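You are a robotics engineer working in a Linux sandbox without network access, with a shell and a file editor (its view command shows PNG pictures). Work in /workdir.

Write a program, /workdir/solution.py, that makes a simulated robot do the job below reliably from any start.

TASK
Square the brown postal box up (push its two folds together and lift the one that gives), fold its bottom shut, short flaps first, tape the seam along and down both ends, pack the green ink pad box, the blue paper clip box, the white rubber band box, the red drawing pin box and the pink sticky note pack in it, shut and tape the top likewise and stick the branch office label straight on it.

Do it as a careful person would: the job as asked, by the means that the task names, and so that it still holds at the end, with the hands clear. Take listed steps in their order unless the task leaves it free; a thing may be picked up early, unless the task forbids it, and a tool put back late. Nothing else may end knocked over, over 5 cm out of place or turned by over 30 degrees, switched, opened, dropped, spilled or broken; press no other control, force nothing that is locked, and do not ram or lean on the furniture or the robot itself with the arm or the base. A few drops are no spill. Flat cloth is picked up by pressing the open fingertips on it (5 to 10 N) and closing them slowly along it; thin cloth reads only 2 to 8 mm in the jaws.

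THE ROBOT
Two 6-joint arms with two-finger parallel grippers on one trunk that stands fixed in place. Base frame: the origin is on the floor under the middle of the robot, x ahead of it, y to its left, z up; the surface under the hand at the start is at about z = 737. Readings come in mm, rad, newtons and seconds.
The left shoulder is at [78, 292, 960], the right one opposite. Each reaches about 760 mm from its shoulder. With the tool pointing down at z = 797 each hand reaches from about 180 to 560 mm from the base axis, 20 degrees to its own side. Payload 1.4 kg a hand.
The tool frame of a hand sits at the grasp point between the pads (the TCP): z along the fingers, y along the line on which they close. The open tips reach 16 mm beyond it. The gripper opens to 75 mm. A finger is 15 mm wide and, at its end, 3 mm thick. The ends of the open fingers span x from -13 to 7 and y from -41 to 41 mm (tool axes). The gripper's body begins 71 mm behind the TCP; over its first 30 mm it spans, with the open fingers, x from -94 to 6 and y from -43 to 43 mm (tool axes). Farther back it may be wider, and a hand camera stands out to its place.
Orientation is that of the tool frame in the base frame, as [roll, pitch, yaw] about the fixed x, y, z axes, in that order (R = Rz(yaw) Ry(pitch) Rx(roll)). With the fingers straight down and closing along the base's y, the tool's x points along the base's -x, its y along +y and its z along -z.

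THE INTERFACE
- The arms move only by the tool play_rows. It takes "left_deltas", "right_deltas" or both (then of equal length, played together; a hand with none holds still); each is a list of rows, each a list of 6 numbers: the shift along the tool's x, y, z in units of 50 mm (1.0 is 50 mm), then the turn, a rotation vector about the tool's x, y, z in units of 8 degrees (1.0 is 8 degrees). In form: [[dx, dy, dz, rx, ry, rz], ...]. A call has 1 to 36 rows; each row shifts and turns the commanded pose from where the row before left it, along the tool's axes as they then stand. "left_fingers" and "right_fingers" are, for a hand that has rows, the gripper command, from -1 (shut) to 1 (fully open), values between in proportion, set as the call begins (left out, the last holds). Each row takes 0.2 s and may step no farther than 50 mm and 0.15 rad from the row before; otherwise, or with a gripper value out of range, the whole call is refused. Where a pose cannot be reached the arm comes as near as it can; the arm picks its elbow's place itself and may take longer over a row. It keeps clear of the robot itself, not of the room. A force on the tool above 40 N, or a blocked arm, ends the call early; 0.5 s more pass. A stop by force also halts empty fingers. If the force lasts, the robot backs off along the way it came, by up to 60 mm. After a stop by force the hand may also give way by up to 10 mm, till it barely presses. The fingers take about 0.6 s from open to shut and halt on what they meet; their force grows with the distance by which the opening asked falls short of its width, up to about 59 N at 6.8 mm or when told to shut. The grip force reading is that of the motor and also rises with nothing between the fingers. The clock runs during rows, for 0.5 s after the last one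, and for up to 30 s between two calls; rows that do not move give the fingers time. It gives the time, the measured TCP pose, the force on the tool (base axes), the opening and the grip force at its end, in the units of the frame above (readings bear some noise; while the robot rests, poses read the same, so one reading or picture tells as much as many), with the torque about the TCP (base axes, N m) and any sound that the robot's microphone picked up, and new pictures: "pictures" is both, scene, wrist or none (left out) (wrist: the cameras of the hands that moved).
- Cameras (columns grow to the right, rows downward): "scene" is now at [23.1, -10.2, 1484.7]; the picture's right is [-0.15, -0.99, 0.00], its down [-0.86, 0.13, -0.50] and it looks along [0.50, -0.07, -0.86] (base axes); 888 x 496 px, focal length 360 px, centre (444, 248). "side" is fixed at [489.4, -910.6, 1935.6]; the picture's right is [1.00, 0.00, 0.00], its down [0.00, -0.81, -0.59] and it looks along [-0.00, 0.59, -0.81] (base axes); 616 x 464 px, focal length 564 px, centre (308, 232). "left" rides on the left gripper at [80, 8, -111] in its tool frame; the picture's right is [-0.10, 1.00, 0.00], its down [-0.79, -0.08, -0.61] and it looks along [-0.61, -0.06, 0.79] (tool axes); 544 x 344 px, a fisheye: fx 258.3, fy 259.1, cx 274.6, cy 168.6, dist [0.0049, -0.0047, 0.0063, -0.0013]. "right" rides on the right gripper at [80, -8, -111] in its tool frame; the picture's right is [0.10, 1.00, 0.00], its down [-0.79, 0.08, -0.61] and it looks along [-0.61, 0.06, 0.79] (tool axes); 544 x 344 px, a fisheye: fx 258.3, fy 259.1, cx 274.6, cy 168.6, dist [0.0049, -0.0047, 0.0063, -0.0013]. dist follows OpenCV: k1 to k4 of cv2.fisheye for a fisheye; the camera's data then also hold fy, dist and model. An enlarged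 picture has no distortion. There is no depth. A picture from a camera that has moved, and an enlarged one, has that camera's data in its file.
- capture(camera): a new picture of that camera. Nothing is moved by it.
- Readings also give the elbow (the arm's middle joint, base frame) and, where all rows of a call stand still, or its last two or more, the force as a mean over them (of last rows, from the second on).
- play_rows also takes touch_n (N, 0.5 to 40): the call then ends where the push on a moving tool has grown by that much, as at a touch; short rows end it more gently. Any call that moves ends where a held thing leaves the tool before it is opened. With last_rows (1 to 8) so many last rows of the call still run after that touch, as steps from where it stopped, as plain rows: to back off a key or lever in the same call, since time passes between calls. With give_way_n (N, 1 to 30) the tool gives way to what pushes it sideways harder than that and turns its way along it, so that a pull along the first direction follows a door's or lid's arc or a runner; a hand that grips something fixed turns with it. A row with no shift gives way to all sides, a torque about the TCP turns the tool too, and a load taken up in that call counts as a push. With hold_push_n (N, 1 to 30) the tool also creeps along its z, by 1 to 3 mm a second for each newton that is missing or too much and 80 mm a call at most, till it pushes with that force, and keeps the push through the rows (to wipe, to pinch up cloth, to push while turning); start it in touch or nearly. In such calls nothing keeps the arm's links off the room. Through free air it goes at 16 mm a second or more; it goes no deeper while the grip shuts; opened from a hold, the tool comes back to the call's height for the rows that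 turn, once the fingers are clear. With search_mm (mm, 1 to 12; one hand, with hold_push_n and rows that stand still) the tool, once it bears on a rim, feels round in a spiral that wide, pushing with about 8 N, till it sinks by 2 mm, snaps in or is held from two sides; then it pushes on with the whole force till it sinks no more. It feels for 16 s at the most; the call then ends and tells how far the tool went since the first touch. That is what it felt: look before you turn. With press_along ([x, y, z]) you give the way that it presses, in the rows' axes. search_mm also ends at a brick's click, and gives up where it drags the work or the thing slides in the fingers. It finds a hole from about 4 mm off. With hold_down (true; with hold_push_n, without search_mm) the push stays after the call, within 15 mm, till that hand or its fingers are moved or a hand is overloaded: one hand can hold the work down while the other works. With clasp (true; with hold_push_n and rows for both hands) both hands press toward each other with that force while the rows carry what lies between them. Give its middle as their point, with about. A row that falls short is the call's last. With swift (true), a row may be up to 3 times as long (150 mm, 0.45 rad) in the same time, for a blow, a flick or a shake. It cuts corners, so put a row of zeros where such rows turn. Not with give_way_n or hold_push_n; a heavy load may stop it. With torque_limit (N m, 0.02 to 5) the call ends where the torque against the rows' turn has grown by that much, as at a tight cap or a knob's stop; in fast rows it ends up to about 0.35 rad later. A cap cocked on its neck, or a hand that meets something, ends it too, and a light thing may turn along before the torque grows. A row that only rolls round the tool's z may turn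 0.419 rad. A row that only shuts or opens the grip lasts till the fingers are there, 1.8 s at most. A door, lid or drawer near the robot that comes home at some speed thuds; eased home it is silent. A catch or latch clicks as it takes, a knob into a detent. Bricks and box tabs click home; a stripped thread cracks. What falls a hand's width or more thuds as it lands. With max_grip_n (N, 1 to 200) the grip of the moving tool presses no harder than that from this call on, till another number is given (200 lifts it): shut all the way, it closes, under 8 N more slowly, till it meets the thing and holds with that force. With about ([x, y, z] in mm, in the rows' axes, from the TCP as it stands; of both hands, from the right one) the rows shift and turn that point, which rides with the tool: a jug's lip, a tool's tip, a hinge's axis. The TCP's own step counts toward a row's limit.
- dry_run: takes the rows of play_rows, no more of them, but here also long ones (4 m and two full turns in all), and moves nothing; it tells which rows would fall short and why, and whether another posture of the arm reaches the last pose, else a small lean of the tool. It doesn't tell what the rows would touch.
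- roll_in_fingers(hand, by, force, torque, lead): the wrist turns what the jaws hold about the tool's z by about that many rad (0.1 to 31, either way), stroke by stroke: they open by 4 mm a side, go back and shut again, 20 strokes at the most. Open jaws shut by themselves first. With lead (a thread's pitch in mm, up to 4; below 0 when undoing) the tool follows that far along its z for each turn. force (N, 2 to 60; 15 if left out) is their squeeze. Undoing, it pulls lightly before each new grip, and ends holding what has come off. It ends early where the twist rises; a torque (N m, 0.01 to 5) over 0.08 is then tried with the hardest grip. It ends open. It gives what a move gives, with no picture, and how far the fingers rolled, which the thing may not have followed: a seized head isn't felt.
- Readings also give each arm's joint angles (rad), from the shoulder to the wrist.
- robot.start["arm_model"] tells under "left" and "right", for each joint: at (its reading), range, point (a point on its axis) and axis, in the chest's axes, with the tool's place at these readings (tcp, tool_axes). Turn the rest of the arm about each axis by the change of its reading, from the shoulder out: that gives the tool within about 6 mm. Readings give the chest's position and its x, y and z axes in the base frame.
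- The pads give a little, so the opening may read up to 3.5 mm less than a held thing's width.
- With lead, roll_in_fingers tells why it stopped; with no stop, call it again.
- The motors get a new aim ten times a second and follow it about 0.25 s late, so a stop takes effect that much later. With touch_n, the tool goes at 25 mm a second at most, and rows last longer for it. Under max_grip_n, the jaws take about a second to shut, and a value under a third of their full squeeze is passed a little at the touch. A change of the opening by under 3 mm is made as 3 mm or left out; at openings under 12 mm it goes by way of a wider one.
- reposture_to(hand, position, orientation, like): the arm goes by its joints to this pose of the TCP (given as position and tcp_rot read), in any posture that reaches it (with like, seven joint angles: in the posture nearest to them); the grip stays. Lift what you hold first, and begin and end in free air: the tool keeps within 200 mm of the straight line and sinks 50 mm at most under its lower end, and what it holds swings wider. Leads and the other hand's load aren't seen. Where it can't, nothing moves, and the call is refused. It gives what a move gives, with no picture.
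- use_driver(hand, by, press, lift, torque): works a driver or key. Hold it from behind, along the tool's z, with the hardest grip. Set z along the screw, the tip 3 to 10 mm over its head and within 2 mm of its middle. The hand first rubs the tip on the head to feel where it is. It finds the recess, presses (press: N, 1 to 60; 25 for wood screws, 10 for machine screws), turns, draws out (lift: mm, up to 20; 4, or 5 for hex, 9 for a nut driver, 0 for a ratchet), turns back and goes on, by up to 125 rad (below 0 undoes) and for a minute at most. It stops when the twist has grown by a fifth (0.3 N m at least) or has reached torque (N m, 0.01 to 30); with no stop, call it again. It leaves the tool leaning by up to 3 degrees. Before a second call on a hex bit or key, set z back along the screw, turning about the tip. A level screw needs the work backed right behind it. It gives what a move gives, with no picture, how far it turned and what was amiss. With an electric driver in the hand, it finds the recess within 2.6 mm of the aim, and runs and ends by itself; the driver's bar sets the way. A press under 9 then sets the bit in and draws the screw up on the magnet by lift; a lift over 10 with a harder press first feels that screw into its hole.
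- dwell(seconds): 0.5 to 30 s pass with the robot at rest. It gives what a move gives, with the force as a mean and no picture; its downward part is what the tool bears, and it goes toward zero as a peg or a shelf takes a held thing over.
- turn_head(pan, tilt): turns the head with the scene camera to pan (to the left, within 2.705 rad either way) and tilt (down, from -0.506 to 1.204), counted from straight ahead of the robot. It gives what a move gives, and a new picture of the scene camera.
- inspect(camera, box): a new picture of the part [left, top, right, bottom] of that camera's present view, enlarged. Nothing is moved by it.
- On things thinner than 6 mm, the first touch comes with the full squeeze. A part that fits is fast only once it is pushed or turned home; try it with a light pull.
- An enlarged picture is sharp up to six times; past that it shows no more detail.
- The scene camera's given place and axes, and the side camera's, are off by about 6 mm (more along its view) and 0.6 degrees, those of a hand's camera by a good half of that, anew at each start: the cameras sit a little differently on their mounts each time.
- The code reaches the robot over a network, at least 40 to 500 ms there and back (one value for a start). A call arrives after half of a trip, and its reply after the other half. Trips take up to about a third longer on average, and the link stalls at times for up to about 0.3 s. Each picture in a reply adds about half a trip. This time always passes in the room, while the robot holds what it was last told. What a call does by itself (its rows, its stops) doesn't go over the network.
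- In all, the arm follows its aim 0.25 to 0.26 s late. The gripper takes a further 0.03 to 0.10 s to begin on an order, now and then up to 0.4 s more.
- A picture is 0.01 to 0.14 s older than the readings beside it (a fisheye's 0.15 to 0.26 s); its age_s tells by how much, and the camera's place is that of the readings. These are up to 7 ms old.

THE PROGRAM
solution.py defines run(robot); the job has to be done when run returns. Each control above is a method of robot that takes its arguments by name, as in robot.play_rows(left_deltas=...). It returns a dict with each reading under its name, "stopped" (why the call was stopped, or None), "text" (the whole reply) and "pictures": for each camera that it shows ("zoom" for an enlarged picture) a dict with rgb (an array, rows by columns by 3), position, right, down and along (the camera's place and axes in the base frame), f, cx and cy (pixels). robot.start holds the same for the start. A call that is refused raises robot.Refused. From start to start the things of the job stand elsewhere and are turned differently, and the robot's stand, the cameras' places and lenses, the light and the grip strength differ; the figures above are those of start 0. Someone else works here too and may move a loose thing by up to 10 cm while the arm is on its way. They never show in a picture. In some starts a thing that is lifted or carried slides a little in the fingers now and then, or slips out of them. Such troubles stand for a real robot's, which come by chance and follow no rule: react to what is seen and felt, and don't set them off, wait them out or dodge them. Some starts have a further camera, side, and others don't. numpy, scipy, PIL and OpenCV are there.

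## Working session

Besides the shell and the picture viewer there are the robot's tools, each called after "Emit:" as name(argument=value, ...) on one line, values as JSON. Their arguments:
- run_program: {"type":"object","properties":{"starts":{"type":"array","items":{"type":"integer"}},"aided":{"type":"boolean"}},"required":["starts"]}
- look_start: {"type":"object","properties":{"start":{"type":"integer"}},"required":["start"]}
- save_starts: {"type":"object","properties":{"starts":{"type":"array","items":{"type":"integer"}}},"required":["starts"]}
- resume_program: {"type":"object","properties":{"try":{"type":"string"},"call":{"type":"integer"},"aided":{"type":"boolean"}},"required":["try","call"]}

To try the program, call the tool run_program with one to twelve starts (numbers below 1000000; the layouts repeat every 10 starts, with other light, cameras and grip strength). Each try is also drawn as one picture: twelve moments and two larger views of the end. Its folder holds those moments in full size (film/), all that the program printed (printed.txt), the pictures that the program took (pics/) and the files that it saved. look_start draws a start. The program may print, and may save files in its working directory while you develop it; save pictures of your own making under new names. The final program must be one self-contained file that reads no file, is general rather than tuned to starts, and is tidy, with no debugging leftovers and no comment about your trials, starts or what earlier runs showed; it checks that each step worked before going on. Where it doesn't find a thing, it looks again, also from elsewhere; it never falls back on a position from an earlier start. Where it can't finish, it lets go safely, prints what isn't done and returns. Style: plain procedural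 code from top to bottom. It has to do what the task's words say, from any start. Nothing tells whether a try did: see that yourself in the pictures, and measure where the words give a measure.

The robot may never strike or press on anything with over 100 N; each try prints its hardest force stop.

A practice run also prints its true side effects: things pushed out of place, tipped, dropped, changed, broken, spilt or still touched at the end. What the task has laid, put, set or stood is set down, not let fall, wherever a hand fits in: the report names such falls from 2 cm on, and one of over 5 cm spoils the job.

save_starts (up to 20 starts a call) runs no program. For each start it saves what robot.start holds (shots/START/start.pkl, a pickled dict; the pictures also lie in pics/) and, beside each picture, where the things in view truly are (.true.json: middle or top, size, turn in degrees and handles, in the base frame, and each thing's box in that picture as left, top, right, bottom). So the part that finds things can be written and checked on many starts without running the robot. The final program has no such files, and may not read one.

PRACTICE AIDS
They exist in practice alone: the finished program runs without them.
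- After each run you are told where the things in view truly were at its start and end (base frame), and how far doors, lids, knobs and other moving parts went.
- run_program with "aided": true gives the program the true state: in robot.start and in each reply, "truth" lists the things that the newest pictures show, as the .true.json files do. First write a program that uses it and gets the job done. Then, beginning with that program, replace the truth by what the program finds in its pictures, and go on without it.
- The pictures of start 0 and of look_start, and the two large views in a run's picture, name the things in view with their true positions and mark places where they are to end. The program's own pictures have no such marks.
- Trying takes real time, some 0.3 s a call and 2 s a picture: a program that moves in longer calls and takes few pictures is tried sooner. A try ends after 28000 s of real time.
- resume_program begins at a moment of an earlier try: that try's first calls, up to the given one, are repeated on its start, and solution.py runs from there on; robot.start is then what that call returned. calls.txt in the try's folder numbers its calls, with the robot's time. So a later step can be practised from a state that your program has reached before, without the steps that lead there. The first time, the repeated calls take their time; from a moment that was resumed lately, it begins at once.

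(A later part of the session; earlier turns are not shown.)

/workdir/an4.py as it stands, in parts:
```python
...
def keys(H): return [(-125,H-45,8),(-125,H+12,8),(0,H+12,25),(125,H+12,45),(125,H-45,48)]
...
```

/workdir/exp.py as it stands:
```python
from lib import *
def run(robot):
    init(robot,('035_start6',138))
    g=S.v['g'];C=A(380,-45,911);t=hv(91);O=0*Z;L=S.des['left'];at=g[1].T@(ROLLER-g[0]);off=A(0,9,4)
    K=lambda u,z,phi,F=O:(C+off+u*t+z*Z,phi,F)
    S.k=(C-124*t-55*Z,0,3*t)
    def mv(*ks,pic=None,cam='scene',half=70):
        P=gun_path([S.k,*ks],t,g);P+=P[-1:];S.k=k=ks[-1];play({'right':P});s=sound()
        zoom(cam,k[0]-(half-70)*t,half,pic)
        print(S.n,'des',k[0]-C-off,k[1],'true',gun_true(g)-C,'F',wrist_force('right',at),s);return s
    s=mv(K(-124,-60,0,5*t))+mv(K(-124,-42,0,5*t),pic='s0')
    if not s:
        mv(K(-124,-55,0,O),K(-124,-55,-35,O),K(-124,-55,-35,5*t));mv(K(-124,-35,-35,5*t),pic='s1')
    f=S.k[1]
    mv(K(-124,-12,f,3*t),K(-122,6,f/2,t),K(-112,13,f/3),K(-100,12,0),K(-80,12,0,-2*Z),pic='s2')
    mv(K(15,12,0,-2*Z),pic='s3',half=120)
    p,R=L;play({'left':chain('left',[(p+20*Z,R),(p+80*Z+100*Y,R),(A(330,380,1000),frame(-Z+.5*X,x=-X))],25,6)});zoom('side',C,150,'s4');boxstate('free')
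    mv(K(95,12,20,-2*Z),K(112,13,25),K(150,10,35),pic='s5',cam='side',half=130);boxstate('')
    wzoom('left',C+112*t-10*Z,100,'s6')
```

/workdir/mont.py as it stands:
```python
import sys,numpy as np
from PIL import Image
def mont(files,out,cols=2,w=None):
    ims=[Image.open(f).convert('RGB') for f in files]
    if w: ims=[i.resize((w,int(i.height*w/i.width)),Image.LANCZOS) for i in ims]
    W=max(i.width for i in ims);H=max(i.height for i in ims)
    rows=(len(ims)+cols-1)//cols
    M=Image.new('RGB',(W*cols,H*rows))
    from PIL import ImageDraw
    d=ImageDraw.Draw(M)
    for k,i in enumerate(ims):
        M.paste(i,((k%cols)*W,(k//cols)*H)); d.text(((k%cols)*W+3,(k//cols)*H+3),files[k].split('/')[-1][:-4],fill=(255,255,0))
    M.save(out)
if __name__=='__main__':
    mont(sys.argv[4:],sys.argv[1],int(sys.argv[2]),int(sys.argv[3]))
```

```bash
cd /workdir; cat wrapper.py; cat last.sh; cat mock.py; ls runs; ls runs/036_start6 runs/036_start6/film
```

```text
import sys,os,time,io,contextlib,traceback; sys.path.insert(0,'/workdir')
import lib,exp
def run(robot):
    import shutil;shutil.copy('/workdir/exp.py','exp.txt')
    with open('out.txt','w') as f, contextlib.redirect_stdout(f):
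        try: exp.run(robot)
        except Exception: traceback.print_exc(file=f)
        lib.finish()
#!/bin/bash
# last.sh cols width glob...
d=$(ls -dt /workdir/runs/*/ | head -1); cd $d; echo $d; cat out.txt
if [ $# -gt 0 ]; then c=$1; w=$2; shift; shift; python3 /workdir/mont.py /workdir/v/a.png $c $w $(ls -tr $@); fi
"""kinematic stand-in: python3 mock.py  -> runs exp.py, prints only MARGIN lines/errors"""
import os,sys,io,contextlib,traceback
sys.path.insert(0,'/workdir');os.makedirs('/tmp/mock',exist_ok=True);os.chdir('/tmp/mock')
from lib import *
import exp
class Rb:
    start=pickle.load(open('/workdir/shots/6/start.pkl','rb'))
    def play_rows(s,**k):
        r=dict(S.last,stopped=None)
        for h in BASE:
            if h+'_deltas' in k:
                d=np.array(k[h+'_deltas'])
                if np.linalg.norm(d[:,:3],axis=1).max()>1 or np.linalg.norm(d[:,3:],axis=1).max()>1.07: print('MARGIN step too long',S.n)
                r[h+'_position']=S.des[h][0];r[h+'_tcp_rot']=Rot.from_matrix(S.des[h][1]).as_euler('xyz');r[h+'_joint angles']=np.insert(np.radians(S.qd[h]),2,0)
        r['pictures']=s.start['pictures'];r['truth']=[]
        return r
    def inspect(s,camera,box): return {'pictures':{'zoom':dict(s.start['pictures'][camera],rgb=np.zeros((4,4,3),np.uint8))}}
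    def capture(s,camera): return {'pictures':s.start['pictures']}
    def dwell(s,seconds): return S.last
f=io.StringIO()
with contextlib.redirect_stdout(f):
    try: exp.run(Rb())
    except Exception: traceback.print_exc()
print('\n'.join(l for l in f.getvalue().split('\n') if 'MARGIN' in l or len(sys.argv)>1));print('mock calls',S.n)
002_start6
003_start6
004_start16
004_start3
004_start6
005_start6
006_start6
007_start6
008_start6
009_start6
010_start6
011_start6
012_start6
013_start6
014_start6
015_start6
016_start6
017_start6
018_start6
019_start6
020_start6
021_start6
022_start6
023_start6
024_start6
025_start6
026_start6
027_start6
028_start6
029_start6
030_start6
031_start6
032_start6
033_start6
034_start6
035_start6
036_start6
runs/036_start6:
calls.txt
exp.txt
film
film.png
out.txt
pics
printed.txt
s0.pkl
s0.png
s2.pkl
s2.png
s3.pkl
s3.png
s4.pkl
s4.png
s5.pkl
s5.png
s6.pkl
s6.png
solution.py
state.pkl

runs/036_start6/film:
00_214s.png
01_214s.png
02_225s.png
03_225s.png
04_225s.png
05_225s.png
06_241s.png
07_241s.png
08_241s.png
09_241s.png
10_252s.png
11_252s.png
```

```bash
cd /workdir/runs; for r in 007 009 010 016 018 022 031; do echo "#### $r"; cat ${r}_start6/exp.txt; done
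```

```text
#### 007
from lib import *
def run(robot):
    init(robot,('005_start6',5))
    tz=742;u=rot(Z,-87)@X;w=np.cross(Z,u)   # u to the right, w away
    L=A(453,29,tz)-110*u-15*u;P=L+220*u
    S.v.update(L=L,P=P,u=u,w=w)
    RL=frame(-Z*np.cos(.55)+u*np.sin(.55),x=-w);RR=frame(-Z*np.cos(.4)-u*np.sin(.4),x=-w)
    go(5,left=tip(L-4*u-5*Z,RL),right=tip(P+150*u-5*Z,RR));show('touch')
    press(right=-4*Z);show('table',['right']);z0=pose('right')[0][2]-S.des['right'][0][2]-5
    press(right=0*Z)
    for dz in (3,5,7,9,11):
        go(5,right=tip(P+156*u+(z0+dz)*Z,RR));settle('right');go(2,right=tip(P+150*u+(z0+dz)*Z,RR));show(f'h{dz}',['right'])
        press(left=22*u-2*Z,right=-22*u);show('sq')
        go(3,right=tip(P+150*u+(z0+dz+15)*Z,RR));show('lift',['right'])
        r=robot.inspect(camera='right',box=[200,80,350,175]);S.n+=1;note(r);Image.fromarray(r['pictures']['zoom']['rgb']).save(f'h{dz}_w.png');boxstate('')
        if S.T['back wall']['now']<175: look('open',P);break
        go(5,right=tip(P+150*u+(z0+dz)*Z,RR))
        press(left=-2*Z,right=0*u)
#### 009
from lib import *
def run(robot):
    init(robot,('008_start6',46))
    L,P,u,w=[S.v[k] for k in 'LPuw']
    def at(a,r=0):
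        t=.4+.4*min(a,90)/90;RR=frame(-Z*np.cos(t)-u*np.sin(t),x=-w)
        return tip(P+3*Z+(150+r)*(u*np.cos(np.radians(a))+Z*np.sin(np.radians(a))),RR)
    robot.dwell(seconds=30);S.n+=1
    play({'right':[at(a,-3) for a in np.linspace(90,20,12)[1:]]},bias={'right':np.zeros(6)});look('back',P+50*Z,cams=['scene'])
    play({'right':[at(a,-8) for a in np.linspace(20,90,12)[1:]]});look('again',P+50*Z,cams=['scene'])
    press(right=-6*Z-2*u);show('p')
    p,R=S.des['left'];go(left=(p-70*u+60*Z,R),bias={'left':np.zeros(6)});look('free',P+50*Z,cams=['scene'])
    a0=90
    for a1 in (110,130):
        play({'right':[at(a,-8) for a in np.linspace(a0,a1,8)[1:]]});show(f'arc{a1}',['right']);look(f'c{a1}',P+50*Z,cams=['scene']);a0=a1
    play({'right':[at(a,0) for a in np.linspace(a0,50,12)[1:]]},bias={'right':np.zeros(6)});look('back2',P+50*Z,cams=['scene'])
#### 010
from lib import *
def run(robot):
    init(robot,('009_start6',58))
    L,P,u,w=[S.v[k] for k in 'LPuw']
    def at(a,r=0):
        t=.4+.4*min(a,90)/90-.5*max(a-130,0)/60;RR=frame(-Z*np.cos(t)-u*np.sin(t),x=-w)
        return tip(P+3*Z+(150+r)*(u*np.cos(np.radians(a))+Z*np.sin(np.radians(a))),RR)
    a0=130
    for a1 in (150,170):
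        play({'right':[at(a,-8) for a in np.linspace(a0,a1,8)[1:]]});show(f'arc{a1}',['right']);look(f'c{a1}',P+50*Z,cams=['scene']);a0=a1
    play({'right':[at(a,30*(a0-a)/(a0-100)) for a in np.linspace(a0,100,12)[1:]]},bias={'right':np.zeros(6)});look('back2',P+50*Z)
#### 016
from lib import *
def run(robot):
    init(robot,('010_start6',65))
    tz=742;u=hv(-87);w=np.cross(Z,u);C=A(454.5,48.5,820.5);B=np.c_[u,w,Z]
    p,R=S.des['right'];go(right=(p+120*u+40*Z,R));p,R=S.des['left'];go(left=(p+200*Z,R))
    go(left=(A(330,260,1000),frame(-Z+.4*X,x=-X)))
    gp=A(-10,-104,80);gR=rot(X,-20)@frame(A(-sn(25),cs(25),0),x=A(cs(25),sn(25),0))
    H=A(0,-45.5,76.7);T=lambda C,B,b=0:(C+B@gp,B@rot(X,b)@gR)
    p,R=T(C,B);pre=p-45*w
    go(right=(pre+40*u+110*Z,R),right_fingers=.3);go(right=(pre,R));settle('right');go(10,right=(p,R));settle('right');show('at',['right'])
    look('at',p,100)
    play({'right':[(p,R)]*5},right_fingers=-1,max_grip_n=25);show('grip',['right'])
    C1=A(430,-40,tz+121.5)
    def K(s,lift):
        Bk=rot(Z,-93*s)@rot(u,-90*s)@B;c=C+(C1-C)*s;c[2]=tz+121.5*sn(90*s)+78.5*cs(90*s)+lift
        return T(c,Bk,20*s)
    play({'right':chain('right',[K(s,20) for s in np.linspace(0,1,11)],15,5)});look('air',C1+40*Z)
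    go(8,right=K(1,0));settle('right');show('down',['right']);look('down',C1+40*Z)
#### 018
from lib import *
def run(robot):
    init(robot,('016_start6',81))
    tz=742;u=hv(-87);w=np.cross(Z,u);C=A(454.5,48.5,820.5);B=np.c_[u,w,Z]
    gp=A(-10,-104,80);gR=rot(X,-20)@frame(A(-sn(25),cs(25),0),x=A(cs(25),sn(25),0))
    T=lambda C,B,b=0:(C+B@gp,B@rot(X,b)@gR)
    C1=A(375,-40,tz+121.5)
    def K(s,lift):
        Bk=rot(Z,-3*s)@rot(u,-90*s)@B;c=C+(C1-C)*s;c[2]=tz+121.5*sn(90*s)+78.5*cs(90*s)+lift
        return T(c,Bk,20*s)
    play({'right':chain('right',[K(s,12) for s in np.linspace(0,1,11)],15,5)})
    go(8,right=K(1,-4));p,R=S.des['right'];play({'right':[(p,R)]*3},right_fingers=-.3);go(right=(p+45*Z-20*Y,rot(Y,-15)@R))
    look('stood',C1,170,['side'])
    def at(h,a):
        s=SG[h];d=s*Y;H=C1-111.7*d+41.5*Z
        return tip(H+60*(Z*cs(a)+d*sn(a))+5*(Z*sn(a)-d*cs(a)),frame(-Z+.65*d+.35*X,x=-X))
    go(**{h:(at(h,-20)[0]+50*Z,at(h,-20)[1]) for h in BASE},left_fingers=-1,right_fingers=-1);go(**{h:at(h,-20) for h in BASE});a0=-20
    for a1 in (20,45,90,115,140):
        play({h:[at(h,a) for a in np.linspace(a0,a1,12)]+[at(h,a1)]*2 for h in BASE});show(f'{a1}');look(f'f{a1}',C1+40*Z,150,['side'])
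        play({h:[at(h,a) for a in np.linspace(a1,-5,8)]+[at(h,-5)]*2 for h in BASE});a0=-5;zoom('side',C1,150);boxstate('rel')
    look('end',C1+40*Z,150,['side'])
#### 022
from lib import *
def run(robot):
    init(robot,('018_start6',86))
    C=A(378,-42,863.3);lam=66
    def at(h,a,g=75,f=0,r=60,rho=15,e=30):
        d=SG[h]*Y;H=C-111.7*d+41.5*Z+(76.7-e)*X;nn=Z*sn(a)-d*cs(a);dn=sn(rho)*X-cs(rho)*Z
        R=frame(cs(lam)*dn+sn(lam)*d,x=-d);o=A(0,-np.sign(R[2,1])*(g/2+2),16)
        return (*tip(H+r*(Z*cs(a)+d*sn(a))+5*nn,R,o),-f*nn,o)
    go(**{h:(at(h,-20)[0]+45*Z,at(h,-20)[1]) for h in BASE},left_fingers=1,right_fingers=1,max_grip_n=200);go(**{h:at(h,-20)[:2] for h in BASE})
    play({h:[at(h,a,75,np.interp(a,[-20,-5,15,90],[0,0,5,7]),np.interp(a,[20,90],[60,42])) for a in np.linspace(-20,97,16)]+[at(h,97,75,7,42)]*2 for h in BASE});show('short');look('s1',C+50*Z,150,['side'])
    k0=(75,15,30)
    for k in ((50,15,28),(25,22,18),(25,42,16),(20,62,14),(8,62,14)):
        play({h:[at(h,97,k[0],7,42,rho,e) for _,rho,e in np.linspace(k0,k,5)[1:]]+[at(h,97,k[0],7,42,*k[1:])] for h in BASE},left_fingers=k[0]/37.5-1,right_fingers=k[0]/37.5-1);show(f'g{k}');look(f'g{k[0]}_{k[1]}',C+50*Z,150,['side']);k0=k
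    look('end',C+50*Z,150,['scene'])
#### 031
from lib import *
def run(robot):
    init(robot,('022_start6',101))
    C=A(383,-39,863.3);t=-Y;n=X
    def fork(h,rho,r,out,lam,f=0):
        d=SG[h]*Y;dn=sn(rho)*X-cs(rho)*Z
        return (*tip(C-(70+out)*d+45.5*Z+76.7*X-r*dn,frame(cs(lam)*dn+sn(lam)*d,x=dn)),-f*Z)
    def fp(s,a,r,off,u):
        d=-s*n;return C+u*t+76.7*s*n+45.5*Z+r*(Z*cs(a)+d*sn(a))+off*(Z*sn(a)-d*cs(a))
    nn=lambda s,a:Z*sn(a)+s*n*cs(a)
    play({'left':[fork('left',*k) for k in np.linspace((62,16,0,66,5),(60,28,16,80,4),6)]},left_fingers=-.7)
    play({'left':[fork('left',60,28,16,80,4)]*3,'right':[fork('right',60,18,0,66,2)]*3},left_fingers=-1,right_fingers=-.55)
    play({'right':[fork('right',58,20,o,66) for o in (10,25,45,70)]});show('out',['left']);C,_=seebox('out',C,-90)
    L=S.des['left'];L0=pose('left')[0]
    RR=frame(-sn(40)*Z+cs(40)*hv(50),x=-Z)
    near=lambda a:tip(fp(-1,a,np.interp(a,[30,90],[65,50]),6,np.interp(a,[40,90],[-50,0])),RR)
    play({'right':chain('right',[(A(290,-220,980),RR),(near(-25)[0]-100*Y-15*X,RR),near(-20)],30,7)},right_fingers=-1)
    K=[(a,np.interp(a,[-10,0,10,50,90],[0,5,8,8,14])) for a in np.linspace(-20,90,20)];F=lambda a,f:-f*nn(-1,np.interp(a,[10,80,90],[0,70,90]))
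    play({'right':[(*near(a),F(a,f)) for a,f in K],'left':[(*L,-4*Z-n*(F(a,f)@n)) for a,f in K]});show('near');C,_=seebox('near',C,-90)
    play({'left':[fork('left',*k) for k in ((50,28,18,80),(38,30,25,80),(32,32,45,75),(32,35,70,75))]},left_fingers=-.3);C,_=seebox('lout',C,-90)
    RL=frame(-sn(40)*Z+cs(40)*hv(-70),x=-Z);o=A(0,39,16)
    far=lambda a,f=0:(*tip(fp(1,a,np.interp(a,[30,90],[62,42]),6,-85),RL,o),-f*nn(1,np.interp(a,[30,90],[35,90])),o if a<88 else A(0,0,16))
    play({'left':chain('left',[(far(12)[0]+70*Y+20*Z,RL),(far(12)[0]+20*Z,RL),far(12)[:2]],25,7)},left_fingers=1);look('over',C+50*Z,150,['side'])
    K=[(a,np.interp(a,[25,60,85,90],[0,7,10,15])) for a in np.linspace(12,90,14)]
    play({'left':[far(*k) for k in K],'right':[(*S.des['right'],-14*Z-n*(far(*k)[2]@n)) for k in K]});show('far');C,_=seebox('far',C,-90)
    p,R=S.des['right'];play({'left':[(*S.des['left'],-20*Z,A(0,0,16))]*5,'right':[(p+k*(20*Z-25*Y),R) for k in range(5)]});show('held',['left']);C,_=seebox('held',C,-90)
```

```bash
cd /workdir/runs; for r in 032 035 036; do echo "#### $r"; cat ${r}_start6/exp.txt; done; cd ..; cat cal.py ba2.py
```

```text
#### 032
from lib import *
def gun():
    t=S.T.get('red tape gun') if S.T.get('red tape gun',{'n':0})['n']>S.n-3 else dict(centre=(426,-311,771),yaw=60);print(' gun',t);return A(*t['centre']),t['yaw']
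def run(robot):
    init(robot,('031_start6',116))
    G=A(447,-336,771);Rg=rot(Z,2);g=gun_grip(10);p,R=G+Rg@g[0],Rg@g[1]
    play({'right':chain('right',[(A(340,-260,980),frame(-Z+.4*hv(20),x=-X)),(p+100*Z,R),(p+40*Z,R)],30,6)},right_fingers=.3)
    go(12,right=(p,R));settle('right',tol=2);go(right=(p,R),right_fingers=-1,hold=3);show('grip',['right'])
    S.v['loadright']=(4.3,g[1].T@(A(8,-5,0)-g[0]));p2=A(415,-365,p[2]);R2=rot(Z,58)@R
    play({'right':chain('right',[(p+20*Z,R),(p2+20*Z,R2),(p2,R2)],10,5)});S.v['loadright']=None
    play({'right':[(p2,R2)]*3},right_fingers=.3);go(right=(p2+70*Z,R2));look('turned',p2+60*Y,200,['side']);G,yaw=gun()
    Rg=rot(Z,yaw);g=(A(-52,-17.7,-5),frame(A(sn(-5),0,-cs(-5)),x=X));p,R=G+Rg@g[0],Rg@g[1];S.v['g']=g
    play({'right':chain('right',[(p2+70*Z,rot(Z,-60)@R2),(p2+70*Z,rot(Z,-120)@R2),(p+70*Z,R),(p+40*Z,R)],30,8)})
    go(12,right=(p,R));settle('right',tol=2);go(right=(p,R),right_fingers=-1,hold=3);show('grip',['right']);print(joints('right'));look('grip2',p2+60*Y,200,['side'])
    S.v['loadright']=(4.3,g[1].T@(A(8,-5,0)-g[0]));C=A(380,-45,912);t=hv(91)
    T=gun_tool(C-170*t-45*Z,t,0,g)
    play({'right':chain('right',[(p+150*Z,R),(A(400,-330,1040),rot(Y,-30)@rot(Z,20)@R),T],25,5)+[T]});show('ready',['right']);look('ready',C-124*t+40*Z,200);gun()
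#### 035
from lib import *
def run(robot):
    init(robot,('032_start6',128))
    g=S.v['g'];C=A(380,-45,911);t=hv(91);O=0*Z;L=S.des['left'];p,R=S.des['right'];at=g[1].T@(ROLLER-g[0])
    S.v['loadright']=(4.3,g[1].T@(A(8,-5,0)-g[0]))
    T=gun_tool(C-170*t-50*Z,t,0,g)
    go(right=(p+110*Z,R),hold=0);P=jchain('right',[(-18,-5,120,20,85,90),(-15,-15,130,-10,75,10),T]);print([(a+b@at).round().tolist() for a,b in P[::4]]);play({'right':P+[T]})
    K=lambda u,z,phi,F=O:(C+u*t+z*Z,phi,F)
    k0=K(-170,-50,0)
    for i,k in enumerate([K(-140,-55,0),K(-130,-55,0),K(-124,-55,0),K(-124,-55,0,3*t)]+[K(-124,z,0,3*t) for z in(-45,-35,-25,-15,-5,5,15,25,35)]):
        P=gun_path([k0,k],t,g);P+=P[-1:];k0=k;play({'right':P});s=sound()
        zoom('scene',C-112*t-20*Z,70,f's{i}' if i in(3,6,8,10,11,12) else None)
        print(S.n,'des',k[0]-C,'fk',roller(g)-C,'true',gun_true(g)-C,'F',wrist_force('right',at),s)
    boxstate('')
#### 036
from lib import *
def run(robot):
    init(robot,('035_start6',138))
    g=S.v['g'];C=A(380,-45,911);t=hv(91);O=0*Z;L=S.des['left'];at=g[1].T@(ROLLER-g[0]);off=A(0,9,4)
    K=lambda u,z,phi,F=O:(C+off+u*t+z*Z,phi,F)
    S.k=(C-124*t-55*Z,0,3*t)
    def mv(*ks,pic=None,cam='scene',half=70):
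        P=gun_path([S.k,*ks],t,g);P+=P[-1:];S.k=k=ks[-1];play({'right':P});s=sound()
        zoom(cam,k[0]-(half-70)*t,half,pic)
        print(S.n,'des',k[0]-C-off,k[1],'true',gun_true(g)-C,'F',wrist_force('right',at),s);return s
    s=mv(K(-124,-60,0,5*t))+mv(K(-124,-42,0,5*t),pic='s0')
    if not s:
        mv(K(-124,-55,0,O),K(-124,-55,-35,O),K(-124,-55,-35,5*t));mv(K(-124,-35,-35,5*t),pic='s1')
    f=S.k[1]
    mv(K(-124,-12,f,3*t),K(-122,6,f/2,t),K(-112,13,f/3),K(-100,12,0),K(-80,12,0,-2*Z),pic='s2')
    mv(K(15,12,0,-2*Z),pic='s3',half=120)
    p,R=L;play({'left':chain('left',[(p+20*Z,R),(p+80*Z+100*Y,R),(A(330,380,1000),frame(-Z+.5*X,x=-X))],25,6)});zoom('side',C,150,'s4');boxstate('free')
    mv(K(95,12,20,-2*Z),K(112,13,25),K(150,10,35),pic='s5',cam='side',half=130);boxstate('')
    wzoom('left',C+112*t-10*Z,100,'s6')
from lib import *
import cv2,sys,itertools
def feats(c,tz):
    s=1.0;im=rectify(c,A(0,0,tz),X,Y,(150,900),(-650,600),s,0)
    g=cv2.cvtColor(im,cv2.COLOR_RGB2GRAY);m=cv2.erode((g>0).astype(np.uint8),np.ones((9,9)))
    k=cv2.SIFT_create(contrastThreshold=.012).detect(g,m)
    k=list({(round(a.pt[0],1),round(a.pt[1],1)):a for a in k}.values())
    for a in k: a.angle=0
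    k,d=cv2.SIFT_create().compute(g,k)
    P=np.array([(150+a.pt[0]/s,600-a.pt[1]/s,tz) for a in k]);return P,project(c,P),d
def tracks(C,tz):
    F=[feats(c,tz) for c in C];par={}
    def find(a):
        while par.setdefault(a,a)!=a: a=par[a]
        return a
    for i,j in itertools.combinations(range(len(C)),2):
        a,b=F[i],F[j];d=(a[2]**2).sum(1)[:,None]+(b[2]**2).sum(1)-2*a[2]@b[2].T
        d[np.linalg.norm(a[0][:,None]-b[0],axis=2)>110]=1e9
        k=d.argmin(1);s=np.partition(d,1,axis=1);ok=(s[:,0]<.6*s[:,1])&(d.argmin(0)[k]==np.arange(len(k)))&(s[:,0]<200**2)
        ia=np.nonzero(ok)[0];ib=k[ok]
        if len(ia)<10: continue
        _,m=cv2.findFundamentalMat(a[0][ia,:2],b[0][ib,:2],cv2.FM_RANSAC,1.5,.999)
        if m is None or m.sum()<12: continue
        for x,y in zip(ia[m[:,0]>0],ib[m[:,0]>0]): par[find((i,x))]=find((j,y))
    G={}
    for a in list(par): G.setdefault(find(a),[]).append(a)
    G=[g for g in G.values() if len(g)>=3 and len({i for i,_ in g})==len(g)]
    return np.array([(n,i,*F[i][1][k]) for n,g in enumerate(G) for i,k in g])
if __name__=='__main__':
  for s,tz in((6,742),(16,742),(3,740)):
    C=[pickle.load(open(f'runs/004_start{s}/w{i}{h}.pkl','rb')) for h in BASE for i in range(16)]
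    O=tracks(C,tz+20);print(s,int(O[:,0].max()),np.bincount(O[:,1].astype(int)));np.save(f'v/obs{s}.npy',O)
from ba import *
np.set_printoptions(precision=2)
def frames(h,p,R):
    q,_,(s,e,w4,w5)=ik(h,p,R);n=np.cross(Z,hv(SG[h]*q[0]));d4=unit(w5-w4)
    return [(BASE[h],np.eye(3)),(s,frame(Z,y=n)),(e,frame(e-s,y=n)),(w4,frame(w4-e,y=n)),(w5,frame(d4,y=n)),(w5,frame(R[:,2],x=np.cross(n,d4)))]
def twist(p,o,F): return np.block([[F,np.cross(F.T,p-o).T*np.pi/180],[0*F,F]])
for s in(6,16,3):
    D=pickle.load(open(f'runs/004_start{s}/D.pkl','rb'));O=np.load(f'v/obs{s}.npy');I=[(h,i) for h in BASE for i in range(16)]
    C=[pickle.load(open(f'runs/004_start{s}/w{i}{h}.pkl','rb')) for h,i in I];TP=np.array([pose(h,D[3*i+2][2])[0] for h,i in I])
    for model in('omgb','omgt','omgr','omgk','omgd','omgkdbtr'):
        Bs=[]
        for k,(h,i) in enumerate(I):
            r=D[3*i+2][2];q=joints(h,r);p,R=pose(h,r);J=jac(h,q)*A(17.45,17.45,17.45,1,1,1)[:,None];T=[twist(p,*f) for f in frames(h,p,R)];g=gravity(h,q)
            q0=joints(h,D[3*i-1][2]) if i else q
            parts=dict(o=J,m=twist(p,C[k]['position'],R),g=J*g,b=T[0],t=np.hstack([t[:,:3] for t in T[1:]]),r=np.hstack([t[:,3:] for t in T[1:]]),k=J*np.tanh(g/.03),d=J*np.clip(q-q0,-1,1))
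            b=np.hstack([parts[m] for m in model]);Bs.append(np.hstack([b,0*b] if h=='left' else[0*b,b]))
        SS=dict(o=[3]*6,m=[3,3,3,.5,.5,.5],g=[1]*6,b=[3,3,3,.5,.5,.5],t=[1.5]*15,r=[.4]*15,k=[.3]*6,d=[.3]*6)
        sig=np.tile(np.hstack([SS[m] for m in model]),2)
        th,sd,P,en=bundle(C,TP,O,np.array(Bs),sig);print(s,model,'med %.2f'%np.median(en),end='; ')
    print()
    for a in th.reshape(2,-1): print(a[:18],'\n  ',a[18:36])
```

View /workdir/start0/pics/000_scene.png

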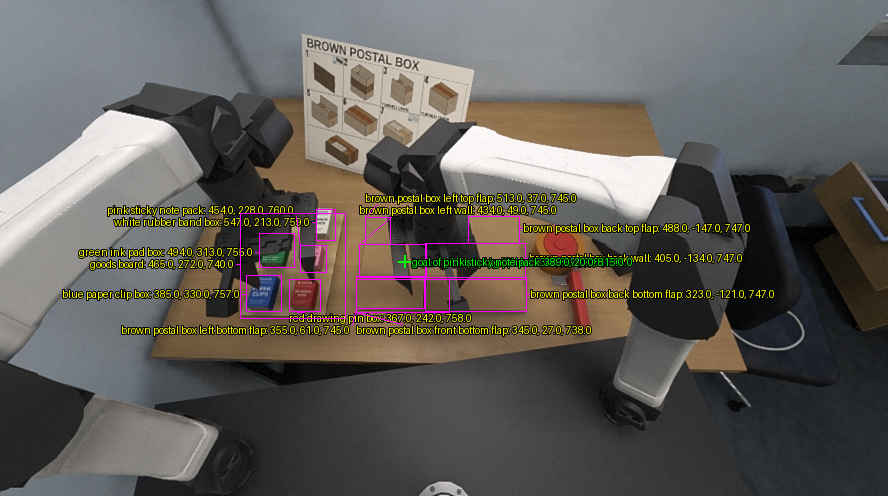

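View /workdir/runs/036_start6/film.png

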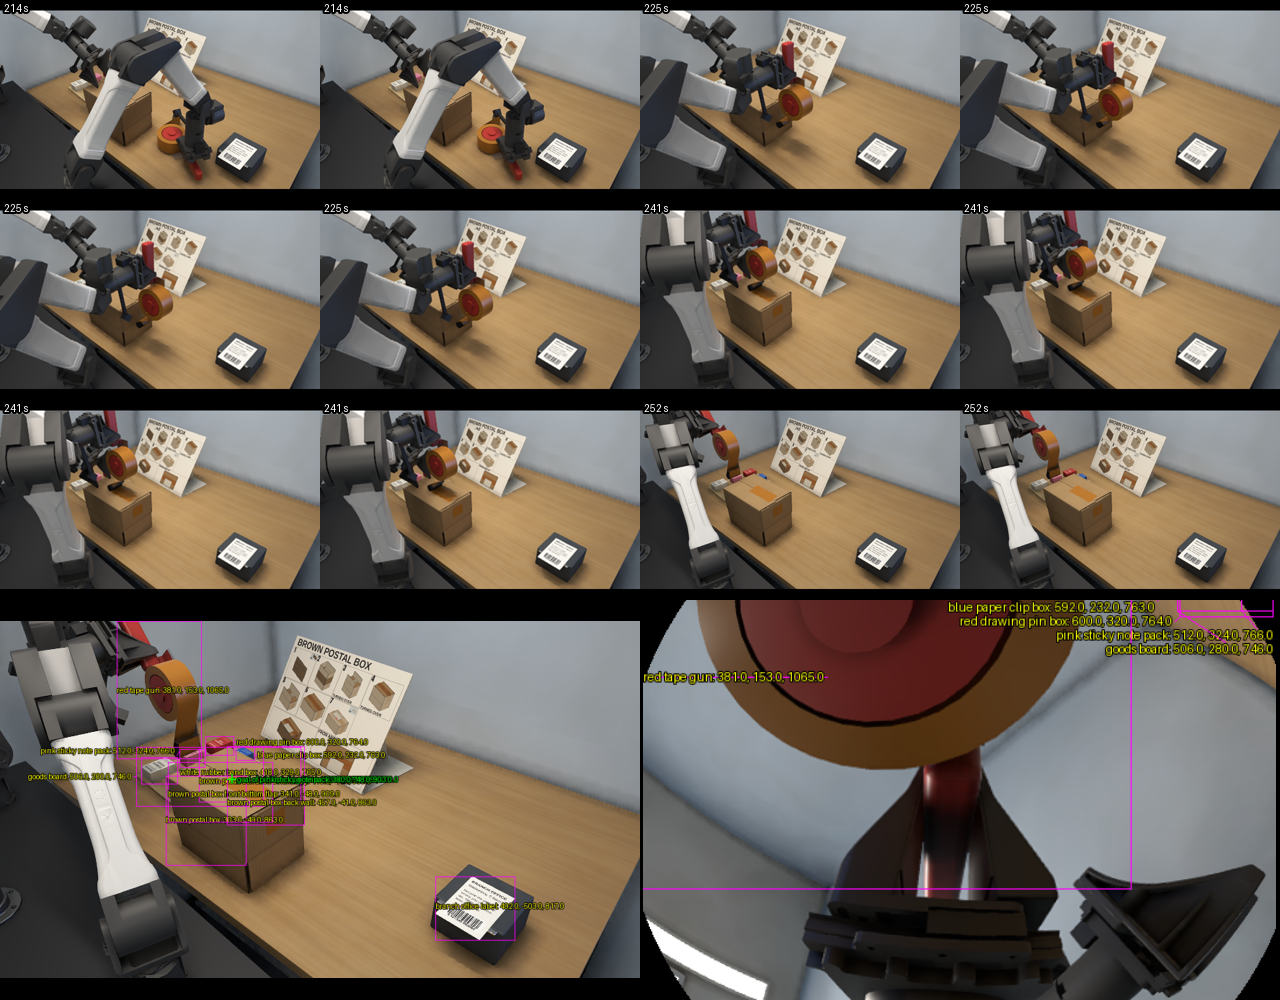

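```bash
cd /workdir; cat ba.py; cat runs/004_start6/exp.txt 2>/dev/null | head -40; ls runs/004_start6 | head -20; cat shots/6/pics/*left*.true.json 2>/dev/null | head -c 1500; ls shots/6 shots/6/pics; cat mont.py
```

```text
from lib import *
def moved(c,p,x):
    Q=Rot.from_rotvec(np.radians(x[3:])).as_matrix();return dict(c,position=p+x[:3]+Q@(c['position']-p),**{k:Q@c[k] for k in('right','down','along')})
def bundle(C,TP,O,B,sig,it=16):
    """pose error of picture i = B[i]@theta (mm, deg about its TCP)"""
    pt,im=O[:,0].astype(int),O[:,1].astype(int);n=pt.max()+1;th=np.zeros(len(sig));r0=np.zeros((len(O),3));P=np.zeros((n,3))
    for i,c in enumerate(C):
        r0[im==i]=rays(c,O[im==i,2:]);np.add.at(P,pt[im==i],on_plane(c,O[im==i,2:],760))
    P/=np.bincount(pt)[:,None];c0=np.array([c['position'] for c in C])
    for k in range(it):
        x=B@th;Q=Rot.from_rotvec(np.radians(x[:,3:]));cp=TP+x[:,:3]+Q.apply(c0-TP);r=Q[im].apply(r0)
        d=P[pt]-cp[im];L=np.linalg.norm(d,axis=1);u=d/L[:,None];M=(np.eye(3)-u[:,:,None]*u[:,None])*(258/L)[:,None,None]
        e=258*(u-r);en=np.linalg.norm(e,axis=1);sc=max(1.,20*.6**k);w=(L>60)/(1+(en/sc)**2)**(1+(k>7))/.3**2
        a=P[pt]-TP[im];Jx=np.concatenate([-M,M@np.cross(a[:,None],np.eye(3)).transpose(0,2,1)*np.pi/180],2);J=Jx@B[im]
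        V=np.zeros((n,3,3))+1e-5*np.eye(3);np.add.at(V,pt,M@M*w[:,None,None]);W=np.zeros((n,3,len(th)));np.add.at(W,pt,M@J*w[:,None,None]);gp=np.zeros((n,3));np.add.at(gp,pt,np.einsum('nij,nj->ni',M,e)*w[:,None])
        Jf=J.reshape(-1,len(th));wf=np.repeat(w,3);Vi=np.linalg.inv(V);VW=Vi@W
        H=Jf.T@(Jf*wf[:,None])+np.diag(1/sig**2)-W.reshape(-1,len(th)).T@VW.reshape(-1,len(th));g=Jf.T@(e.ravel()*wf)+th/sig**2-VW.reshape(-1,len(th)).T@gp.ravel()
        dt=-np.linalg.solve(H,g);th=th+dt;P-=np.clip(np.einsum('nij,nj->ni',Vi,gp)+VW@dt,-60,60)
    return th,np.sqrt(np.diag(np.linalg.inv(H))),P,en
def gravity(h,q):
    def U(q):
        p,R=fk(h,q);s,e,w4,w5=ik(h,p,R)[2]
        return 9.81e-3*(1.2*(s[2]+e[2])/2+.9*(e[2]+w4[2])/2+.45*(w4[2]+w5[2])/2+.4*w5[2]+.6*(w5+80*R[:,2])[2])
    return np.array([-(U(q+d*.1)-U(q))/np.radians(.1) for d in np.eye(6)])
if __name__=='__main__':
  np.set_printoptions(precision=2)
  for s in(6,16,3):
    D=pickle.load(open(f'runs/004_start{s}/D.pkl','rb'));O=np.load(f'v/obs{s}.npy');I=[(h,i) for h in BASE for i in range(16)]
    C=[pickle.load(open(f'runs/004_start{s}/w{i}{h}.pkl','rb')) for h,i in I];TP=np.array([pose(h,D[3*i+2][2])[0] for h,i in I])
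    B=np.eye(192).reshape(32,6,192);th,sd,P,en=bundle(C,TP,O,B,np.tile([5,5,5,3,3,3.],32));print(s,'free med %.2f'%np.median(en));x=th.reshape(2,16,6);print(' mean',x.mean(1).ravel(),'\n sd',x.std(1).ravel())
    for model in('om','omg'):
        Bs=[]
        for k,(h,i) in enumerate(I):
            r=D[3*i+2][2];q=joints(h,r);p,R=pose(h,r);J=jac(h,q)*A(17.45,17.45,17.45,1,1,1)[:,None];a=p-C[k]['position']
            Mo=np.block([[R,np.cross(R.T,a).T*np.pi/180],[0*R,R]]);b=np.hstack([dict(o=J,m=Mo,g=J*gravity(h,q))[m] for m in model]);Bs.append(np.hstack([b,0*b] if h=='left' else[0*b,b]))
        sig=np.tile(np.hstack([dict(o=[3]*6,m=[3,3,3,.5,.5,.5],g=[1]*6)[m] for m in model]),2)
        th,sd,P,en=bundle(C,TP,O,np.array(Bs),sig);print(' ',model,'med %.2f'%np.median(en));print(th.reshape(2,-1))
D.pkl
calls.txt
film
film.png
pics
printed.txt
solution.py
w0left.pkl
w0right.pkl
w10left.pkl
w10right.pkl
w11left.pkl
w11right.pkl
w12left.pkl
w12right.pkl
w13left.pkl
w13right.pkl
w14left.pkl
w14right.pkl
w15left.pkl
{"time_s": 0.0, "things": [{"name": "brown postal box", "centre": [453.0, 29.0, 744.0], "size": [220.0, 91.0, 4.0], "yaw": -87.0, "tilt": 0, "foot_top_z": [742.0, 745.0], "box": [127, 111, 222, 159]}, {"name": "green ink pad box", "centre": [482.0, 236.0, 761.0], "size": [52.0, 84.0, 22.0], "yaw": 87.0, "tilt": 0, "foot_top_z": [750.0, 772.0], "box": [251, 125, 289, 176]}, {"name": "brown postal box inside", "top": [413.0, 27.0, 820.0], "size": [208.0, 138.0], "yaw": -87.0}, {"name": "blue paper clip box", "centre": [592.0, 231.0, 763.0], "size": [46.0, 72.0, 26.0], "yaw": 87.0, "tilt": 0, "foot_top_z": [750.0, 776.0], "box": [263, 182, 291, 219]}, {"name": "white rubber band box", "centre": [418.0, 329.0, 765.0], "size": [48.0, 70.0, 30.0], "yaw": 87.0, "tilt":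 0, "foot_top_z": [750.0, 780.0], "box": [309, 84, 347, 138]}, {"name": "red drawing pin box", "centre": [600.0, 320.0, 764.0], "size": [44.0, 60.0, 28.0], "yaw": 87.0, "tilt": 0, "foot_top_z": [750.0, 778.0], "box": [313, 183, 338, 216]}, {"name": "pink sticky note pack", "centre": [512.0, 324.0, 766.0], "size": [40.0, 52.0, 32.0], "yaw": 87.0, "tilt": 0, "foot_top_z": [750.0, 782.0], "box": [313, 144, 340, 181]}, {"name": "branch office label", "centre": [492.0, -503.0, 817.0], "size": [76.0, 114.0, 0.0], "yaw": -90.0, "tilt": 0, "foot_top_z": [816.0, 818.0], "box": [-1, 183, 31, 215]}, {"name": "brown postal box back bottom flap", "centre": [377.0, -125.0, 753.0], "handles": [[349.0, -162.0, 753.0]], "moves": "turnsshots/6:
pics
start.pkl

shots/6/pics:
000_left.json
000_left.png
000_left.true.json
000_right.json
000_right.png
000_right.true.json
000_scene.json
000_scene.png
000_scene.true.json
000_side.json
000_side.png
000_side.true.json
import sys,numpy as np
from PIL import Image
def mont(files,out,cols=2,w=None):
    ims=[Image.open(f).convert('RGB') for f in files]
    if w: ims=[i.resize((w,int(i.height*w/i.width)),Image.LANCZOS) for i in ims]
    W=max(i.width for i in ims);H=max(i.height for i in ims)
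    rows=(len(ims)+cols-1)//cols
    M=Image.new('RGB',(W*cols,H*rows))
    from PIL import ImageDraw
    d=ImageDraw.Draw(M)
    for k,i in enumerate(ims):
        M.paste(i,((k%cols)*W,(k//cols)*H)); d.text(((k%cols)*W+3,(k//cols)*H+3),files[k].split('/')[-1][:-4],fill=(255,255,0))
    M.save(out)
if __name__=='__main__':
    mont(sys.argv[4:],sys.argv[1],int(sys.argv[2]),int(sys.argv[3]))
```

```bash
cd /workdir; python3 mont.py v/a.png 4 400 runs/004_start6/w{0,2,4,6}left.png runs/004_start6/w{0,2,4,6}right.png runs/004_start3/w{9,11}left.png runs/004_start3/w{9,11}right.png 2>&1 | tail -1; cat runs/004_start6/solution.py | head -50
```

```text
FileNotFoundError: [Errno 2] No such file or directory: 'runs/004_start6/w0left.png'
import sys,os,time; sys.path.insert(0,'/workdir')
from lib import *
def run(robot):
    init(robot);S.cams=robot.start['pictures']
    rng=np.random.default_rng(0);D=[]
    def rec(tag):
        D.append((tag,dict(S.cmd),{k:v for k,v in S.last.items() if k not in('pictures',)}))
    for i in range(16):
        T={}
        for h in BASE:
            while 1:
                p=A(rng.uniform(300,480),-SG[h]*rng.uniform(130,350),rng.uniform(880,1000));R=Rot.from_rotvec(rng.normal(size=3)*.3).as_matrix()@DOWN
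                if ik(h,p,R)[1]>6:break
            T[h]=(p,R)
        go(**T);rec('a');go(**T);rec('b');go(**T,pictures='wrist');rec('c')
        for h in BASE: pickle.dump(S.last['pictures'][h],open(f'w{i}{h}.pkl','wb'))
    pickle.dump(D,open('D.pkl','wb'))
```

```bash
cd /workdir; python3 - <<'E'
import pickle,numpy as np
from PIL import Image
ims=[pickle.load(open(f'runs/004_start{s}/w{i}{h}.pkl','rb'))['rgb'] for s,i,h in [(6,0,'left'),(6,2,'left'),(6,0,'right'),(3,3,'right'),(3,9,'left'),(16,11,'right')]]
Image.fromarray(np.vstack([np.hstack(ims[:3]),np.hstack(ims[3:])])).save('v/a.png')
s=pickle.load(open('shots/6/start.pkl','rb'));print(s.keys());print({k:v for k,v in s['pictures']['left'].items() if k!='rgb'});print(s['arm_model']['left'])
E
```

```text
dict_keys(['stopped', 'text', 'time_s', 'left_position', 'left_tcp_rot', 'left_force', 'left_moment', 'left_finger_gap', 'left_grip_force', 'left_joint angles', 'left_elbow', 'right_position', 'right_tcp_rot', 'right_force', 'right_moment', 'right_finger_gap', 'right_grip_force', 'right_joint angles', 'right_elbow', 'chest position', 'chest axes', 'pictures', 'arm_model'])
{'position': array([ 251. ,  279.4, 1112. ]), 'right': array([0.1006, 0.9949, 0.0107]), 'down': array([ 0.7831, -0.0857,  0.616 ]), 'along': array([ 0.6137, -0.0536, -0.7878]), 'f': 258.3, 'cx': 274.6, 'cy': 168.6, 'fy': 259.1, 'dist': array([ 0.0049, -0.0047,  0.0063, -0.0013]), 'model': 'fisheye', 'age_s': 0.202}
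{'at': [0.09355, 0.17401, 0.0, 1.5516, 1.4111, 1.58109, 0.09023], 'range': [[-2.58309, 3.01942], [-1.53589, 2.05949], [0.0, 0.0], [0.03491, 3.05433], [-1.53589, 1.53589], [0.03491, 3.10669], [-2.05949, 2.05949]], 'point': [[60.0, 300.0, -40.9], [79.9, 298.1, 0.0], [79.9, 298.1, 0.0], [125.4, 293.8, 260.0], [375.7, 270.4, 281.5], [415.3, 266.7, 207.7], [376.2, 270.7, 172.2]], 'axis': [[0.0, 0.0, -1.0], [0.0934, 0.9956, 0.0], [0.0, 0.0, 0.0], [0.0934, 0.9956, 0.0], [0.0934, 0.9956, 0.0], [0.9956, -0.0934, 0.0048], [-0.0057, -0.0098, 0.9999]], 'slides': [False, False, False, False, False, False, False], 'tcp': [333.0, 272.2, 41.0], 'tool_axes': [[-1.0, 0.0033, -0.0057], [0.0032, 0.9999, 0.0099], [0.0057, 0.0098, -0.9999]]}
```

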